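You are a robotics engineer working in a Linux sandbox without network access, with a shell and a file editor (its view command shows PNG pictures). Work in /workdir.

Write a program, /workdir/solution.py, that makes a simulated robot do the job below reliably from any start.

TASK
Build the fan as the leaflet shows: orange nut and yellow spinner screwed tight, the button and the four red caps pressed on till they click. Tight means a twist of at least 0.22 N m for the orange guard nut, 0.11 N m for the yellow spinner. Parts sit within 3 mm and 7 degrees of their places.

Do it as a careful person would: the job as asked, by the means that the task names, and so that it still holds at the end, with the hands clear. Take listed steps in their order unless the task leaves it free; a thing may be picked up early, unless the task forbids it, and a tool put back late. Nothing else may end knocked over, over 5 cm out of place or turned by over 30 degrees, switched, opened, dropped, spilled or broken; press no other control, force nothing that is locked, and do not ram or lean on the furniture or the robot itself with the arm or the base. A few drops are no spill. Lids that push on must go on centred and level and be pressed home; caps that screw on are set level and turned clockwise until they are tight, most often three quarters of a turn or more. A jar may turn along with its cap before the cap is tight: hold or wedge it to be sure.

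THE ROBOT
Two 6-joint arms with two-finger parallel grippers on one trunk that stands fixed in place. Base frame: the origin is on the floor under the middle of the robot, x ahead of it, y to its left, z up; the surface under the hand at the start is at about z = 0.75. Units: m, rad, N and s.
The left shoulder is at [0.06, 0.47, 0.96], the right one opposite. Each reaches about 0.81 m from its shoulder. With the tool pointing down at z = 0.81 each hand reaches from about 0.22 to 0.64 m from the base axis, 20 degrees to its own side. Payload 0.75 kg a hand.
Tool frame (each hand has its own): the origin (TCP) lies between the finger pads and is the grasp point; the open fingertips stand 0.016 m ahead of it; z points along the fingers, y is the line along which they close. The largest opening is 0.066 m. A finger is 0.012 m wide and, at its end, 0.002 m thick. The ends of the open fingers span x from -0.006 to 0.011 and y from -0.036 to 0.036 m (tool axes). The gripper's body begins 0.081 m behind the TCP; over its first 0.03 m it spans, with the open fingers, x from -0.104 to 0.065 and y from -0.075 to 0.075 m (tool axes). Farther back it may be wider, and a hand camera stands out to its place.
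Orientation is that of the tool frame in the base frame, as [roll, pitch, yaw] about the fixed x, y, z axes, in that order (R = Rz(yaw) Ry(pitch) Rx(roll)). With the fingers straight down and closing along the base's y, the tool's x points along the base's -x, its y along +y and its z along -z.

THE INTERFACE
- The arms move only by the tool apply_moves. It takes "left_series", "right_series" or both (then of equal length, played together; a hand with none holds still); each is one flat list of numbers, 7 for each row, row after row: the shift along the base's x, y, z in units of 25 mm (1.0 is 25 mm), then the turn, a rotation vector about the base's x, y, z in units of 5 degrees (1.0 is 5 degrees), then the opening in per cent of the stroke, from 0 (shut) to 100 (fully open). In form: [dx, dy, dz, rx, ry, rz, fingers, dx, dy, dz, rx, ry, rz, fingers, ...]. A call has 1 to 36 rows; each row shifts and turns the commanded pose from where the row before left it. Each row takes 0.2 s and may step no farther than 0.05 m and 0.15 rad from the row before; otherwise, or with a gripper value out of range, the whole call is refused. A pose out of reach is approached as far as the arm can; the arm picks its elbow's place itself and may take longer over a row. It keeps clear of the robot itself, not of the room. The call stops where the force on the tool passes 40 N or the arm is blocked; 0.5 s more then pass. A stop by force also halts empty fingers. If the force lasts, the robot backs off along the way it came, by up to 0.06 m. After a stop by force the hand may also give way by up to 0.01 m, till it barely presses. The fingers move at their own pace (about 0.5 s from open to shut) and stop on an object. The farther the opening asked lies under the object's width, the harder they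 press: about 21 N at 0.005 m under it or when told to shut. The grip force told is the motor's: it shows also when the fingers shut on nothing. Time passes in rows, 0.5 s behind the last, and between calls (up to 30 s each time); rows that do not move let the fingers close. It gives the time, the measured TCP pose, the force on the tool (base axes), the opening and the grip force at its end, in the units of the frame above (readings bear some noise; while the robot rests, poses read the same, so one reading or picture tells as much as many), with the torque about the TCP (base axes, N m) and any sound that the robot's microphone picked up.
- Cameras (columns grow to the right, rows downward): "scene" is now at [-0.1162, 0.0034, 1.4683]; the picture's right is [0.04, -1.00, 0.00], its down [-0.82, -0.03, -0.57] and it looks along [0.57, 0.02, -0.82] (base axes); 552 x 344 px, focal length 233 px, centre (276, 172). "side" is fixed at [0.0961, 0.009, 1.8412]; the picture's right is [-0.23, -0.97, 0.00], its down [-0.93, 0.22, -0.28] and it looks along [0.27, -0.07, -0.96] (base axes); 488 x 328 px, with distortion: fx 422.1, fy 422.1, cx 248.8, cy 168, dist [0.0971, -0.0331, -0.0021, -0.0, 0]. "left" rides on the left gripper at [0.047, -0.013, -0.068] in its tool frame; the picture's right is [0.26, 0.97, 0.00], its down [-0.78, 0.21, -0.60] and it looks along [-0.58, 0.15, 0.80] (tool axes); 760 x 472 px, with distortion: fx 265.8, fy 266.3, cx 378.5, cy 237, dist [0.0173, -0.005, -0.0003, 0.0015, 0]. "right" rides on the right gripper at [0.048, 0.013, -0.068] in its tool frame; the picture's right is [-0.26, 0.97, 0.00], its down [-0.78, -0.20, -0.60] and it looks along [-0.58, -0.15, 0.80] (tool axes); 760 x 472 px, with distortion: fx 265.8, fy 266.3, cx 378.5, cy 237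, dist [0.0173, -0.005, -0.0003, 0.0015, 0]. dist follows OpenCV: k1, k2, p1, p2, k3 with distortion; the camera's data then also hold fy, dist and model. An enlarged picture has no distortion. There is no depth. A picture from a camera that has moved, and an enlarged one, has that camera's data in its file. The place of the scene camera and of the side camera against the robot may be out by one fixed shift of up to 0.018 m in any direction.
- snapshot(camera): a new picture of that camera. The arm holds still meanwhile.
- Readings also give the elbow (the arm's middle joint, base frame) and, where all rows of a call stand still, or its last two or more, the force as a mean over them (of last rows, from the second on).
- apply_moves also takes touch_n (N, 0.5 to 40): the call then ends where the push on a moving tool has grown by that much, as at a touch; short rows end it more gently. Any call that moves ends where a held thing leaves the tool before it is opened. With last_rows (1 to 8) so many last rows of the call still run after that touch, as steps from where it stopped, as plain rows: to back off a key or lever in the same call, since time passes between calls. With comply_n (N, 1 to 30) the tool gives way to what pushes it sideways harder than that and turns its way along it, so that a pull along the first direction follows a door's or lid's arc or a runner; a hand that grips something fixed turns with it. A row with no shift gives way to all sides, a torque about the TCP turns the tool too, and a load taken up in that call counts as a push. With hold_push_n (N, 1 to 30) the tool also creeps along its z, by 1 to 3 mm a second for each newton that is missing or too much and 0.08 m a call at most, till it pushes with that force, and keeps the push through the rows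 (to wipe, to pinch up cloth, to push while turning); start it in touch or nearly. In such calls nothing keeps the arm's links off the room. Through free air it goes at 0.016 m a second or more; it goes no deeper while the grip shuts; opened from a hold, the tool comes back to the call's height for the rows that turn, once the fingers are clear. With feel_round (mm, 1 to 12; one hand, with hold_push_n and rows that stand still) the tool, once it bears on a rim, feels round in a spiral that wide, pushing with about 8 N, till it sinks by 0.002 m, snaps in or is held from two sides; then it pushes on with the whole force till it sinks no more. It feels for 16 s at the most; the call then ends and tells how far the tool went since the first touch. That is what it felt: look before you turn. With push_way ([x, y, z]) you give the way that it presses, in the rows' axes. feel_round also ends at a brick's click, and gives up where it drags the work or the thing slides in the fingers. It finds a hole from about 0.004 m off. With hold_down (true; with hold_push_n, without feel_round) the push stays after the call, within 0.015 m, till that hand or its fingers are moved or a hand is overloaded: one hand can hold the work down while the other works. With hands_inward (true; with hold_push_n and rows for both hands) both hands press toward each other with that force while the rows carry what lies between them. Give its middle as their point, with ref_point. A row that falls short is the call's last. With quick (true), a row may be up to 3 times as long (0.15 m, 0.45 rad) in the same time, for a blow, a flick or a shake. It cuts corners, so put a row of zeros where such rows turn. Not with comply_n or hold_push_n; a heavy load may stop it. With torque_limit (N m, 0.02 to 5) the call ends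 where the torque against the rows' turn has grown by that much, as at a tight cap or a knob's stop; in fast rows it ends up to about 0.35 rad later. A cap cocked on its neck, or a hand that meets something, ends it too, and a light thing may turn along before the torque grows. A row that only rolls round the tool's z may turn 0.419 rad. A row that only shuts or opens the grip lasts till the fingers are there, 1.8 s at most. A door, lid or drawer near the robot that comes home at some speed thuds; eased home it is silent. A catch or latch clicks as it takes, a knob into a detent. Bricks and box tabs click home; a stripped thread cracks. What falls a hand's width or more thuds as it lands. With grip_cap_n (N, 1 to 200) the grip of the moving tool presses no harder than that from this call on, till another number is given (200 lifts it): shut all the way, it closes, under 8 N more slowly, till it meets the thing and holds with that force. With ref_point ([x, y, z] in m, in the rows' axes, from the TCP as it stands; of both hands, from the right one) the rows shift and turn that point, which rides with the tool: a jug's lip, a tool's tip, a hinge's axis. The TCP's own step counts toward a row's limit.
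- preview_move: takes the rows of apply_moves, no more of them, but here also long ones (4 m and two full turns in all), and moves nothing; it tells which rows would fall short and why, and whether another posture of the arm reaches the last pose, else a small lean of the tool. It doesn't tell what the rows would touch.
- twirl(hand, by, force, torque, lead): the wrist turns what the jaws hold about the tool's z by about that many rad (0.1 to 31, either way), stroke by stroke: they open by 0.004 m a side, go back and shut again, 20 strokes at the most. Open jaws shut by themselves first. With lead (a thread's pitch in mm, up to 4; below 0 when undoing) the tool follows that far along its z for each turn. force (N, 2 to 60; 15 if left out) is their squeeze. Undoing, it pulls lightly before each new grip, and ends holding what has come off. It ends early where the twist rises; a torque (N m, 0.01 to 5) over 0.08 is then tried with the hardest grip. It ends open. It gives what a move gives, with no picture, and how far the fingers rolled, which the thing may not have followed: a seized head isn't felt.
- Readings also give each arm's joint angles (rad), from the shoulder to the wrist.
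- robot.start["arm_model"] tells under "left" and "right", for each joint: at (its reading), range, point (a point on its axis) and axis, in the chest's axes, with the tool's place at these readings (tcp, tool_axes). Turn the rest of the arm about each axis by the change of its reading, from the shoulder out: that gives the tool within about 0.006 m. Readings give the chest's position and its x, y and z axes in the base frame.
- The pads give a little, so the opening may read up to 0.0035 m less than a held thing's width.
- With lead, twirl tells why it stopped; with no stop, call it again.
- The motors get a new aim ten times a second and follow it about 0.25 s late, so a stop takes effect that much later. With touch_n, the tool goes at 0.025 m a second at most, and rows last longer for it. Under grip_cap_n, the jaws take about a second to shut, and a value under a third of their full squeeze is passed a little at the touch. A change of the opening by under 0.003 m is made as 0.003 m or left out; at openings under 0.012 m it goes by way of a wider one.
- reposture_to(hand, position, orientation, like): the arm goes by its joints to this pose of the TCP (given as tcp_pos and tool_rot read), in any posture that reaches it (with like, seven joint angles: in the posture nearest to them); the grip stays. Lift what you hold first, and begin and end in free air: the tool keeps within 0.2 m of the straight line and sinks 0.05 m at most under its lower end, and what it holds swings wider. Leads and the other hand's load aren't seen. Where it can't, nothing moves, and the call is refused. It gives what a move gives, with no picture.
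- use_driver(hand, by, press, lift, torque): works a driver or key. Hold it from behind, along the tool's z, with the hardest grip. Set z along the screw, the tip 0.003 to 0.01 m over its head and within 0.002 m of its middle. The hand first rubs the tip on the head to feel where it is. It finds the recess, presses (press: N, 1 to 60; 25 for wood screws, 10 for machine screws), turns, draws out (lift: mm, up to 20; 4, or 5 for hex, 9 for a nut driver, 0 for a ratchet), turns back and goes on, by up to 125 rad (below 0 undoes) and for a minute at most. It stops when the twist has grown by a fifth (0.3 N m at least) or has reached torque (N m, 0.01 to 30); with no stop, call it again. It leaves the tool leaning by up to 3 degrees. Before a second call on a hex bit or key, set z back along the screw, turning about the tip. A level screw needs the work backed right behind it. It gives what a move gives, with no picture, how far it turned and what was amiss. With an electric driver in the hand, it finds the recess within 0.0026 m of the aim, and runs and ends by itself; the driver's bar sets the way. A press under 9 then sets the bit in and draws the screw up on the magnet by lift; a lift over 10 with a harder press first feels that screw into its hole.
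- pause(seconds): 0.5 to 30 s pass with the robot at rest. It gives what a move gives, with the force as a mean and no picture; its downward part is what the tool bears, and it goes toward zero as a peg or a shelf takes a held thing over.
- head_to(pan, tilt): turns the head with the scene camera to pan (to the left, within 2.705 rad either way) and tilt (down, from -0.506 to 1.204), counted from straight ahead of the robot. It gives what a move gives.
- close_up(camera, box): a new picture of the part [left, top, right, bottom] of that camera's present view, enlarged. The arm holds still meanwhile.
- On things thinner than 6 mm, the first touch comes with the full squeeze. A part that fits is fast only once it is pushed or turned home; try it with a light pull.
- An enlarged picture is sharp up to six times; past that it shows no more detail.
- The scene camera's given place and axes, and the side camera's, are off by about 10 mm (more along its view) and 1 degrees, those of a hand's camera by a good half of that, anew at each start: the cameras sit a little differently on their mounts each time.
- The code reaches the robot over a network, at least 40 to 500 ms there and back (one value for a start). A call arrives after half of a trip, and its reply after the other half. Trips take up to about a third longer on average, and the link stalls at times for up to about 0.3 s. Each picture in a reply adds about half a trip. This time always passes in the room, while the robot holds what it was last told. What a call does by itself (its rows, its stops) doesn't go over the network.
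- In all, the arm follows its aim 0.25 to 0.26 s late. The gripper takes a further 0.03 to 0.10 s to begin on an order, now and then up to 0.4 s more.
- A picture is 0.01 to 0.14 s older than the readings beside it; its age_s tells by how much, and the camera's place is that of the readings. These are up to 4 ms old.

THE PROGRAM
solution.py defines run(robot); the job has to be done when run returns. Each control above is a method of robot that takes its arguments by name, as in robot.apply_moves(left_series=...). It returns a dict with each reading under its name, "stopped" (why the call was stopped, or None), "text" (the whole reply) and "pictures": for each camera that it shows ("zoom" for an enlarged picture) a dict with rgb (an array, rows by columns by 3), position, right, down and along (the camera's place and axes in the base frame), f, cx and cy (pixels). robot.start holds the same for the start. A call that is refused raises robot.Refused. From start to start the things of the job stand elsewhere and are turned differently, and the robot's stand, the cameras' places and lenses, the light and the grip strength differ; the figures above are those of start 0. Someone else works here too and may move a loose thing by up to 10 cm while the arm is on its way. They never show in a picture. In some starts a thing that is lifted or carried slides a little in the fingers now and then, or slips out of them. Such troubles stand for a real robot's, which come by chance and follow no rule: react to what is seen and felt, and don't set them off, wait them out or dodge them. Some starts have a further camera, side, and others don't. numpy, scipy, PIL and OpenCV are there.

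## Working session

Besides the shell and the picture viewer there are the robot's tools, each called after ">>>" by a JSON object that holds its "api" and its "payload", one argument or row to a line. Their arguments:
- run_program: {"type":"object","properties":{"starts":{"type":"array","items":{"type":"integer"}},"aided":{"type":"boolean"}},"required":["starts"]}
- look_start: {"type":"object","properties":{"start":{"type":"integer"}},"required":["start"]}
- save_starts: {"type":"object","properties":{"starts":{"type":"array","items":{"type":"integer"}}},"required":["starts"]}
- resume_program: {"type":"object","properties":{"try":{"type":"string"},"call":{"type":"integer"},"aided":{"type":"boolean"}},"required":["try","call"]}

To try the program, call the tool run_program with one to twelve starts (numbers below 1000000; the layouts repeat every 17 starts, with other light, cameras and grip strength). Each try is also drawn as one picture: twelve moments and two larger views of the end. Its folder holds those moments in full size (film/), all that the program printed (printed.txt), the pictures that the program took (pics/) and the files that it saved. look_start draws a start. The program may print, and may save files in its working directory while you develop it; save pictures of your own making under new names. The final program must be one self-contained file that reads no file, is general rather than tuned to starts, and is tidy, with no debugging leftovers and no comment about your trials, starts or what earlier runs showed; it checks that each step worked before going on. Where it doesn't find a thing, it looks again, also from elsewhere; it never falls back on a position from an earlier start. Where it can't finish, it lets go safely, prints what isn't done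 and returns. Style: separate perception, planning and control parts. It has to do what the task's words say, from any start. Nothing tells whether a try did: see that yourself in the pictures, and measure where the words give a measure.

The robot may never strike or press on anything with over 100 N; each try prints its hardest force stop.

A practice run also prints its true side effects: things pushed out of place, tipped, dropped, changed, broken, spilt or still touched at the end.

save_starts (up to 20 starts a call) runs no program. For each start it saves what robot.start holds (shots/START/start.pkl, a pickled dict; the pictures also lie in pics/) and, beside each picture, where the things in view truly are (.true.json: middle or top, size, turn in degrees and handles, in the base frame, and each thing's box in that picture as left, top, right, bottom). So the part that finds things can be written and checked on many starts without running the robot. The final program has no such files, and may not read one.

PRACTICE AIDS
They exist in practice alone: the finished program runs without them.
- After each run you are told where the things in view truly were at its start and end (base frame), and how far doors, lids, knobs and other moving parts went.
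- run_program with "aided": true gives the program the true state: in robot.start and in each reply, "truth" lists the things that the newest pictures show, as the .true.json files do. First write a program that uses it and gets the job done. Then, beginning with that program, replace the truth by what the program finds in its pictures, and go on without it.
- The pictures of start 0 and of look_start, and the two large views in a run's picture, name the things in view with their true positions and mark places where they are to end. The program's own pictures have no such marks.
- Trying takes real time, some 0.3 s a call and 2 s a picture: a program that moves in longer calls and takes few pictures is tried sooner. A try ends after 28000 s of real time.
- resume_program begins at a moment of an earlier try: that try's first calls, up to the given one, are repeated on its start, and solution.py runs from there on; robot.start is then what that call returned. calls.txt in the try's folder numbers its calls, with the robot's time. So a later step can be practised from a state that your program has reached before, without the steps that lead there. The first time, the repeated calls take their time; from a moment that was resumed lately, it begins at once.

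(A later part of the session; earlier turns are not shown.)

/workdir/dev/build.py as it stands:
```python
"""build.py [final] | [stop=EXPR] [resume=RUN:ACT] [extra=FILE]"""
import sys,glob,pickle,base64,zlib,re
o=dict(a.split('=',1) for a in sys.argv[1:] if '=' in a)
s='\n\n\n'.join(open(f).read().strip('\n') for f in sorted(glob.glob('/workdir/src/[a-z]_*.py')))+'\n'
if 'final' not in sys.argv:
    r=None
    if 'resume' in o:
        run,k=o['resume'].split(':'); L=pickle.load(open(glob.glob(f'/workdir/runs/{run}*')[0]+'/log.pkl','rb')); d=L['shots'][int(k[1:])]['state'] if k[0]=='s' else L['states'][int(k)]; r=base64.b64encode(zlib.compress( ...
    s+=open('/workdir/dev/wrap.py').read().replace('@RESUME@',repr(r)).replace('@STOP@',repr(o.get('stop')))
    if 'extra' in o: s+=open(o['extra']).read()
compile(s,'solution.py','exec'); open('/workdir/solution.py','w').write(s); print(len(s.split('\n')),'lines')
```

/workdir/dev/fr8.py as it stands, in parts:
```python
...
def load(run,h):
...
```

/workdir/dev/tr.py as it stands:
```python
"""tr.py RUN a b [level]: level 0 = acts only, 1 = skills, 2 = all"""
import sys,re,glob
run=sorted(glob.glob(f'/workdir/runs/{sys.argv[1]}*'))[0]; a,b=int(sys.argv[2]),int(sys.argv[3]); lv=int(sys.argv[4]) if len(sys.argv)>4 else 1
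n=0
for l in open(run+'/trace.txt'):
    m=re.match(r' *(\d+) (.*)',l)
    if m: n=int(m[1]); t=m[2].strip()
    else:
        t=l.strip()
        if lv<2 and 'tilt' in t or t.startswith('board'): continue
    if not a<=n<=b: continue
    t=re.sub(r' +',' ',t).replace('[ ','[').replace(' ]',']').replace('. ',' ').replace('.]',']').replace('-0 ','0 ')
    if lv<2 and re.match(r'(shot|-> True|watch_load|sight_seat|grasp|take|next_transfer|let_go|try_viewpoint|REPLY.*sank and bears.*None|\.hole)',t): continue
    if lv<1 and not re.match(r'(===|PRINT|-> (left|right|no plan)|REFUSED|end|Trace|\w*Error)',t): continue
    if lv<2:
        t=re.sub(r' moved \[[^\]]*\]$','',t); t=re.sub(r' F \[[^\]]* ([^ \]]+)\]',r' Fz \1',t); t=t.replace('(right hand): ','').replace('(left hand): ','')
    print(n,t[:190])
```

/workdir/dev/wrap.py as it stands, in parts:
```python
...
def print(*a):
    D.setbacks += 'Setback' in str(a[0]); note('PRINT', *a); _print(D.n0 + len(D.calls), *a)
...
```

```bash
cd /workdir && cat src/j_station.py; python dev/tr.py 054_start2 495 515 0 | cut -c1-200; python - <<'E'
import pickle
L=pickle.load(open('/workdir/runs/054_start2/log.pkl','rb'))
print([(i,s['call']) for i,s in enumerate(L['states'])])
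E
```

```text
# ======================================================================================
# Planning: where to build the fan
# ======================================================================================

EDGE_MARGIN = 68 * MM       # how far inside the board's edge the shaft has to stay
SCREW_LOOK = 25 * MM        # how high over its grip the hand looks at a part that it is going to screw on


def screwing_pose(chain, step, foot_place, wrist=0.0):
    """The tool right over a part on the shaft, its fingertips clear of what the part comes down on."""
    point = apply(foot_place, step.home[:3, 3] + (6 * MM + FINGER_SECTIONS[-1, 0]) * UP)
    return pose(point, facing(heading(point - chain.shoulder) - wrist)) @ pose([-1 * MM, 0, 0])


def screwing_cost(chain, step, foot_place):
    tool = screwing_pose(chain, step, foot_place)
    return float(chain.strain(tool) + chain.strain(lifted(tool, SCREW_LOOK)))


def waypoints(start, end, count):
    return [nudged(start, difference(end, start) * share) for share in np.linspace(0, 1, count)]


def stands_at(world, station):
    motion = difference(station, world.foot.place)
    return length(motion[:3]) < 12 * MM and length(motion[3:]) < 6 * DEG


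def lane_to(world, station):
    """Points that the foot's sole sweeps on its way to a station."""
    sole = FOOT.cloud[FOOT.cloud[:, 2] < 6 * MM][::8]
    return np.vstack([apply(place, sole) for place in waypoints(world.foot.place, station, 6)])


def in_the_way(world, station):
    if stands_at(world, station):
        return []
    lane = cKDTree(lane_to(world, station)[:, :2])
    return [part for part in world.loose if lane.query(part.place[:2, 3])[0] < part.kind.radius + 15 * MM]


def station_cost(chains, world, station, picks):
    """An estimate of what it costs to do the steps that are left with the foot at a station."""
    steps = world.steps_left
    cost = sum(min(screwing_cost(chain, step, station) for chain in chains.values()) for step in steps if step.twist)
    blocking, unused = in_the_way(world, station) if np.isfinite(cost) else [], list(world.loose)
    for step in steps:
        if not np.isfinite(cost):
            break
        seats, options = {side: seat_costs_by_way(chain, step, station) for side, chain in chains.items()}, {}
        for part in (part for part in unused if part.kind is step.kind):
            fetcher = min(chains, key=lambda side: length(part.place[:3, 3] - chains[side].shoulder))
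            relays = [seats[side].min() + RELAY_COST * (1 + 2 * (side != fetcher) + (part.kind not in SMALL))
                      for side in chains]
            overhung = length((part.place - station)[:2, 3]) < 0.14 + part.kind.radius / 2 and step not in STEPS[:2]
            direct = [] if overhung or part in blocking else [(picks[side, part] + seats[side]).min() for side in chains]
            options[part] = min(relays + direct)
        if options:
            part = min(options, key=options.get)
            cost += options[part]
            unused.remove(part)
    motion = difference(station, world.foot.place)
    return cost + RELAY_COST * (not stands_at(world, station)) + 6 * length(motion[:3]) + 2 * length(motion[3:])


def likely_stations(chains, world):
    """Places for the foot that promise well, with the estimates of their costs; its present place comes first."""
    obstacles = Obstacles(World(world.board, Part(FOOT, lifted(world.foot.place, -1.0)), world.loose))
    picks = {(side, part): pick_costs(chain, part.kind, part.place @ holds_of(part.kind)[1], obstacles).min(1)
             for side, chain in chains.items() for part in world.loose}
    here, reach = world.foot.place, BOARD_HALF - EDGE_MARGIN
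    grid = np.stack(np.meshgrid(np.linspace(-1, 1, 13), np.linspace(-1, 1, 45), [0]), -1).reshape(-1, 3)
    points = [point for point in apply(world.board, grid * np.r_[reach, 0]) if length(point - here[:3, 3]) < 0.3]
    stations = [pose(point, rot_z(heading(here[:3, 0]) + turn * 18 * DEG)) for point in points for turn in range(-2, 3)]
    costs = [station_cost(chains, world, station, picks) for station in stations]
    likely = [(station_cost(chains, world, here, picks), here)]
    for index in np.argsort(costs):
        if all(length(difference(stations[index], other) * [1, 1, 1, 0, 0, 0.05]) > 35 * MM for _, other in likely[1:]):
            likely.append((costs[index], stations[index]))
    return [(cost, station) for cost, station in likely[:9] if np.isfinite(cost)]


def handle_of(world):
    """The part by which the fan can be drawn along, if there is one."""
    last = world.fan[-1]
    return world.foot if last.kind in (FOOT, BUTTON, REAR) else last if last.kind in (NUT, SPINNER) else None


def plan_drag(chains, world, station):
    """How to draw the fan to a station, or else as far towards it as one hold allows."""
    handle = handle_of(world)
    kind, (tilts, holds) = handle.kind, holds_of(handle.kind)
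    obstacles, here = Obstacles(world), world.foot.place
    tools = handle.place @ holds
    starts = {side: pick_costs(chain, kind, tools[:, :, None], obstacles)[..., 0] + tilt_cost(tilts)[:, None]
              for side, chain in chains.items()}
    for share in (1.0, 0.7, 0.5, 0.3):
        motion, plans = nudged(here, difference(station, here) * share) @ inverse(here), []
        for side, chain in chains.items():
            costs = starts[side] + chain.strain(lifted(motion @ tools, 25 * MM)) + chain.strain(lifted(tools, 25 * MM))
            costs[np.abs(chain.solve(motion @ tools) - chain.solve(tools)).max(-1) > 2] = np.inf
            best = np.unravel_index(np.argmin(costs), costs.shape)
            plans.append(Transfer(costs[best], side, handle, holds[best], motion @ handle.place))
        if cheapest(plans).part:
            return cheapest(plans)
    return NO_TRANSFER


def plan_clearing(chains, world, station):
    """A relay for a part that is in the foot's way or hard to fit from where it is; none when nothing is left."""
    blocking, lane = in_the_way(world, station), [lane_to(world, station)]
    for part in sorted(world.loose, key=lambda part: part.kind.radius):
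        cost = np.inf if part in blocking else Prospect(chains, world, part, station).cost(part.place)
        if cost > RELAY_COST:
            plan = (plan_relay if np.isfinite(cost) else plan_fetching)(chains, world, part, station, lane)
            if plan.cost + 1 < cost:
                return plan
    return NO_TRANSFER


def plan_next(chains, world, station):
    """The next transfer of the job. Parts are laid out before the rear guard goes on and before the fan is moved."""
    step, there = world.steps_left[0], stands_at(world, station)
    parts = [part for part in world.loose if part.kind is step.kind]
    fitting = plan_fitting(chains, world, parts, step)
    if step.kind is BUTTON and fitting.cost < 2.5:
        return fitting
    if step.kind is REAR or not there:
        plan = plan_clearing(chains, world, station)
        if plan.part:
            return plan
    if not there:
        return NO_TRANSFER if in_the_way(world, station) else plan_drag(chains, world, station)
    if fitting.cost < 2 * RELAY_COST:
        return fitting
    relay = cheapest(plan_fetching(chains, world, part, station) for part in parts)
    return relay if relay.cost + RELAY_COST < fitting.cost else fitting


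def rehearse(chains, world, station, limit):
    """Plans the rest of the job on a copy of the world. Gives its cost, in which steps left undone weigh heavily."""
    world, cost = world.copy(), 0.0
    while world.steps_left and cost < limit:
        plan = plan_next(chains, world, station)
        if not plan.part:
            break
        if plan.step:
            plan.part.place = world.seat(plan.step)
            world.fit(plan.part, plan.step)
        elif plan.part in world.fan:
            world.move_fan(plan.spot @ inverse(plan.part.place))
        else:
            plan.part.place = settled(plan.part.kind, plan.spot)
        cost += plan.cost if plan.step else RELAY_COST + plan.cost / 2
    return cost + 100 * len(world.steps_left)


def plan_station(chains, world):
    """Where the foot should stand for the rest of the job, which may be where it is."""
    best, least = world.foot.place, np.inf
    for estimate, station in likely_stations(chains, world) if handle_of(world) else []:
        if estimate + 4 < least:
            cost = rehearse(chains, world, station, min(least, 100))
            if cost < least:
                best, least = station, cost
    return best
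495 === act 12 cpu 96 wall 608
497 === act 13 cpu 96 wall 610
497 -> left propeller [415.6 315.3 757] tilt 0.1 yaw -2.0 err [-4.4 0.4 0] tilt 0 tilt 22 cost 1.0 step 3
511 PRINT Setback: the left arm stopped: stopped in row 34 the held thing left the tool; the commanded pose is now the measured one.
511 === act 14 cpu 97 wall 626
[(0, 58), (1, 66), (2, 98), (3, 100), (4, 130), (5, 160), (6, 189), (7, 222), (8, 263), (9, 301), (10, 302), (11, 337), (12, 495), (13, 497), (14, 511), (15, 546), (16, 580)]
```

```bash
cd /workdir && cp -r src tmp/src_064 && python dev/build.py 'stop=D.setbacks>=6 or len(D.states)>14' resume=054_start2:14
```

```text
resume at call 511
3061 lines
```

>>> {"api": "resume_program", "payload": {
  "try": "054_start2",
  "call": 511,
  "aided": true
}}

```text
start 2: the program ran to its end; ended at 1331 s after 419 calls; force stops 0; side effects: none; picture: runs/064_start2/film.png
truly, at the start (base frame, m): fan foot with motor middle [0.506, 0.161, 0.835], turned -90.0 degrees; rear guard middle [0.55, 0.46, 0.785], turned -90.0 degrees; blue propeller middle [0.42, 0.315, 0.771], turned -90.0 degrees; front guard middle [0.573, -0.183, 0.785], turned 72.0 degrees; black push button middle [0.328, -0.122, 0.762], turned -11.0 degrees; orange guard nut middle [0.554, -0.015, 0.764], turned 88.0 degrees; yellow spinner middle [0.451, -0.019, 0.768], turned 38.0 degrees; red guard cap middle [0.368, 0.051, 0.766], turned 97.0 degrees; red guard cap middle [0.354, -0.255, 0.759], turned -13.0 degrees; red guard cap middle [0.422, -0.144, 0.766], turned 178.0 degrees; red guard cap middle [0.428, -0.237, 0.766], turned -65.0 degrees; fan parts board middle [0.495, 0.16, 0.754], turned -90.0 degrees
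truly, at the end (base frame, m): fan foot with motor middle [0.38, -0.044, 0.835], turned -119.0 degrees; rear guard middle [0.405, -0.059, 0.879], turned -29.0 degrees; blue propeller middle [0.405, -0.059, 0.888], turned 152.0 degrees; front guard middle [0.405, -0.058, 0.922], turned 61.0 degrees; black push button middle [0.319, -0.011, 0.786], turned 66.0 degrees; orange guard nut middle [0.405, -0.06, 0.862], turned 131.0 degrees; yellow spinner middle [0.404, -0.059, 0.913], turned -22.0 degrees; red guard cap middle [0.378, 0.037, 0.906], turned 83.0 degrees; red guard cap middle [0.309, -0.085, 0.906], turned 65.0 degrees; red guard cap middle [0.5, -0.032, 0.908], turned 80.0 degrees; red guard cap middle [0.431, -0.154, 0.908], turned 127.0 degrees; fan parts board middle [0.495, 0.16, 0.754], turned -90.0 degrees; clothes peg jaw middle [0.55, -0.529, 0.86], turned to -0.0 degrees (shut 0.0, open 18.0); clothes peg middle [0.561, -0.529, 0.86], turned -89.0 degrees; clothes peg middle [0.549, -0.618, 0.86], turned -85.0 degrees; clothes peg jaw middle [0.588, -0.529, 0.86], turned to -0.0 degrees (shut 0.0, open 18.0)
truly, parts that move: clothes peg jaw turns from 0 (shut) to 18 (open) degrees: -0 at the start, -0 to -0 on the way, -0 at the end; clothes peg jaw turns from 0 (shut) to 18 (open) degrees: -0 at the start, -0 to -0 on the way, -0 at the end; clothes peg jaw turns from 0 (shut) to 18 (open) degrees: -0 at the start, -0 to -0 on the way, -0 at the end; clothes peg jaw turns from 0 (shut) to 18 (open) degrees: -0 at the start, -0 to -0 on the way, -0 at the end; tumble dryer water tank slides from 0 (shut) to 200 (open) mm: 0 at the start, 0 to 0 on the way, 0 at the end; clothes peg jaw turns from 0 (shut) to 18 (open) degrees: -0 at the start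, -0 to -0 on the way, -0 at the end
halted
calls 419 cpu 34 wall 975
```

```bash
cd /workdir && python dev/tr.py 064_start2 511 680 1 | cut -c1-220 | head -90
```

```text
511 === act 0 cpu 1 wall 480
511 survey
517  0.42/258 front guard [568.9 -184.1 756.9] tilt 0.3 yaw 72.4 err [-4.1 -1 -0.1] tilt 0 yaw 72.0
517  1.00/42 cap [348.7 -255.4 750.4] tilt 0.2 yaw -0.0 err [-5.3 -0.4 0.4] tilt 0
517  1.00/41 cap [423.2 -237.6 757.3] tilt 0.1 yaw 0.0 err [-4.8 -0.7 0.3] tilt 0
517  1.00/42 cap [367.6 -197.9 758.2] tilt 0.3 yaw 0.2 err [-5.4 0.1 1.2] tilt 0
517  1.00/69 cap [548.4 305.3 757.8] tilt 0.7 yaw 45.3 err [-5.6 -0.8 0.8] tilt 0
517  1.00/81 spinner [609.6 265.2 757.2] tilt 0.2 yaw 30.9 err [-5.4 -0.8 -0.3] tilt 0
517  0.64/602 rear guard [403.8 -59.8 851.9] tilt 0.9 yaw 156.7 err [-4.6 -0.6 0.3] tilt 1 yaw -23.0
539  0.05/16 propeller [568.2 60.7 756.9] tilt 0.0 yaw 70.2 err [131.3 49.7 -138.1] tilt 5
539  0.15/43 propeller [547.3 59 756.6] tilt 0.4 yaw 12.5 err [110.3 48.1 -138.4] tilt 5
546 ->
559 -> right propeller [431.9 10 895] tilt 4.6 yaw 70.9 err [-3.9 -0.8 -0.1] tilt 5 tilt 22 cost 0.8 step 3
561  0.95/327 propeller [431.4 10.1 895] tilt 4.7 yaw 71.1 err [-4.5 -0.8 -0] tilt 5
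567 creep left -1.0 miss [0.5 0.2 1.2] turn [0.4 0 0] Fz -2.4
568 shut 30.4
571  0.83/237 propeller [431.7 11 939.4] tilt 4.5 yaw 70.9 err [-4.2 0.1 -0.6] tilt 4
571  0.83/236 propeller [431.7 11 939.4] tilt 4.5 yaw 70.9 err [-4.2 0.1 -0.6] tilt 4
571  0.83/236 propeller [431.7 10.9 939.4] tilt 4.5 yaw 70.9 err [-4.2 0.1 -0.6] tilt 4
571  0.83/236 propeller [431.7 10.9 939.4] tilt 4.5 yaw 70.9 err [-4.2 0.1 -0.6] tilt 4
571 -> held [11 0 34.3] [-21.2 -0.1 -53.2] o 30.4
571 bring_home propeller
573  0.84/239 propeller [403.8 -56.5 949.6] tilt 0.9 yaw 66.9 err [-4.4 -0.5 -0.4] tilt 1
573  0.83/238 propeller [403.8 -56.5 949.6] tilt 0.9 yaw 66.9 err [-4.4 -0.5 -0.4] tilt 1
573  0.84/239 propeller [403.8 -56.5 949.6] tilt 0.9 yaw 66.9 err [-4.4 -0.5 -0.4] tilt 1
573  0.83/238 propeller [403.8 -56.5 949.6] tilt 0.9 yaw 66.9 err [-4.4 -0.5 -0.4] tilt 1
573 -> held [11 0 34.3] [-21.3 -0.1 -53.2] o 30.4
573 ->
573  0.87/61 rear guard [404.3 -60 851.9] tilt 0.4 yaw 156.7 err [-3.9 -0.9 0.3] tilt 1 yaw -23.0
573  0.86/62 rear guard [404.3 -60 851.8] tilt 0.5 yaw 156.7 err [-3.9 -0.8 0.2] tilt 1 yaw -23.0
574 insert propeller [0 0 0]
579 creep left 0.3 miss [0.1 0.2 -0.3] turn [-0.2 0 -0.1] Fz 3.5
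580  0.85/243 propeller [403.9 -60.2 925] tilt 0.3 yaw 66.6 err [-4.2 -0.2 0] tilt 1
580  0.85/243 propeller [403.9 -60.2 925] tilt 0.3 yaw 66.6 err [-4.2 -0.2 0] tilt 1
580  0.85/242 propeller [403.9 -60.2 925] tilt 0.3 yaw 66.6 err [-4.2 -0.2 0] tilt 1
580  0.85/243 propeller [403.9 -60.2 925] tilt 0.3 yaw 66.6 err [-4.2 -0.2 0] tilt 1
580 -> held [11 0 34.3] [-21.3 -0.1 -53.2] o 30.4
580 ->
580  0.88/92 rear guard [404 -59.5 851.5] tilt 0.8 yaw 156.7 err [-4.3 -0.4 -0.1] tilt 1 yaw -23.0
587 creep left -1.7 miss [-0.5 1.1 1.7] turn [-0.1 -0.5 0.2] Fz 1.8
588 push 4.0 3.0 {} moved [-0.2 1.4 -39.2 0.4 -0.3 0.1] Fz 7 []
593 === act 1 cpu 21 wall 588
593 height_on_seat propeller
595  0.89/490 rear guard [404.2 -59.4 851.1] tilt 0.7 yaw 156.7 err [-4.1 -0.3 -0.5] tilt 1 yaw -23.0
595  0.92/651 propeller [403.4 -59.9 873.2] tilt 0.8 yaw 66.5 err [-4.8 0.1 -0.8] tilt 1
595 -> 0.0001
595 === act 2 cpu 21 wall 589
595 -> left spinner [609.8 265.6 757.4] tilt 0.2 yaw 30.9 err [-5.2 -0.4 -0.1] tilt 0 tilt 22 cost 0.7 step 4
599 .s 0.94/326 spinner [609.5 265.7 757] tilt 0.1 yaw 0.0 err [-5.5 -0.3 -0.5] tilt 0
606 creep left -0.2 miss [-0.7 0.1 0] turn [0 0.3 -0.2] Fz 2.4
607 shut 26.0
611  0.84/350 spinner [611.2 266.6 801.3] tilt 0.7 yaw 31.5 err [-4.7 -0.2 -1.2] tilt 0
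611  0.83/348 spinner [611.2 266.6 801.3] tilt 0.8 yaw 31.8 err [-4.7 -0.2 -1.2] tilt 0
611  0.83/347 spinner [611.4 266.7 801.2] tilt 0.6 yaw 31.7 err [-4.6 -0.2 -1.3] tilt 0
611  0.83/345 spinner [611 266.5 801.5] tilt 1.0 yaw 31.3 err [-4.9 -0.3 -1] tilt 0
611 -> held [8.6 0 23.4] [-22.5 0.2 -52.7] o 26.0
611 bring_home spinner
614  0.86/299 spinner [402.2 -57.8 943.1] tilt 1.6 yaw -43.5 err [-5.1 0.3 0.6] tilt 1
614 -> held [8.6 -0.1 23.2] [-21.8 -0.3 -53] o 25.6
614 ->
614  0.96/431 rear guard [403.9 -59.4 852.4] tilt 0.8 yaw 156.8 err [-4.4 -0.1 0.8] tilt 1 yaw -23.0
615 insert spinner [0 0 0]
619 creep left 0.6 miss [0.5 -0.3 -0.6] turn [0.5 -0.3 -0.1] Fz 0.6
621  0.86/315 spinner [402.5 -58.2 926.4] tilt 2.1 yaw -42.6 err [-4.6 1.2 0.9] tilt 1
621 -> held [8.5 -0.1 23.1] [-21 -0.1 -53.3] o 25.6
621 ->
621  0.98/383 rear guard [403.7 -59.1 852.4] tilt 0.9 yaw 156.8 err [-4.6 0.1 0.8] tilt 1 yaw -23.0
631 creep left -0.5 miss [-0.1 -0.9 0.5] turn [0.6 0.7 -0] Fz 2.8
632 push 4.0 0.4 {'feel_round': 4.0} moved [-3.5 -1 -5.8 -1.2 -1.2 0.8] Fz 5.8 ['[-0.0035, 0.0007, 0.0005]']
635  0.84/343 spinner [399.7 -57.8 909.9] tilt 2.7 yaw -42.2 err [-4.8 0.5 1.4] tilt 2
635  0.83/340 spinner [399.7 -57.8 909.9] tilt 2.7 yaw -46.5 err [-4.8 0.5 1.4] tilt 2
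635  0.83/338 spinner [399.8 -57.9 909.8] tilt 3.3 yaw -42.2 err [-4.7 0.4 1.3] tilt 2
635  0.82/337 spinner [399.5 -57.6 910.1] tilt 2.5 yaw -42.3 err [-4.9 0.6 1.6] tilt 2
635 -> held [8.7 -0.2 22.7] [-21.8 -0.1 -53] o 25.6
635 ->
635  0.59/212 rear guard [400.3 -57.2 853.2] tilt 0.4 yaw 156.0 err [-4.9 0.9 -0.4] tilt 2 yaw -24.0
639 === act 3 cpu 23 wall 649
639 height_on_seat spinner
641  0.93/464 rear guard [402.7 -58.4 852.7] tilt 1.1 yaw 156.3 err [-4.7 -0.1 1.1] tilt 1 yaw -24.0
641  0.89/357 spinner [401.6 -57.8 909.7] tilt 0.7 yaw 160.0 err [-5.5 1.3 2.2] tilt 1
641 -> 0.0070
641 screw_on spinner
641 centre_over right spinner
645  0.98/412 rear guard [403 -59 851.7] tilt 0.5 yaw 156.3 err [-4.2 -0.9 0.1] tilt 1 yaw -24.0
650 creep left 0.8 miss [-0.3 0.8 -0.8] turn [-0.2 -0.2 0] Fz 0.5
651 -> [401.7 -59.2 923.7]
653 shut 24.4
656 centre_over right spinner
659  0.95/399 rear guard [400.2 -59.4 852.1] tilt 0.6 yaw 152.5 err [-4 -1.2 0.5] tilt 1 yaw -27.0
666 creep left 0.5 miss [0.9 -0.3 -0.5] turn [-0.3 0.4 -0.1] Fz -1.1
```

```bash
cd /workdir && python dev/build.py 'stop=D.setbacks>=8 or len(D.states)>60' && df -h /workdir | tail -1 && du -sh runs
```

```text
3061 lines
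/dev/vda        252G  7.7G   74G  10% /
5.9G	runs
```

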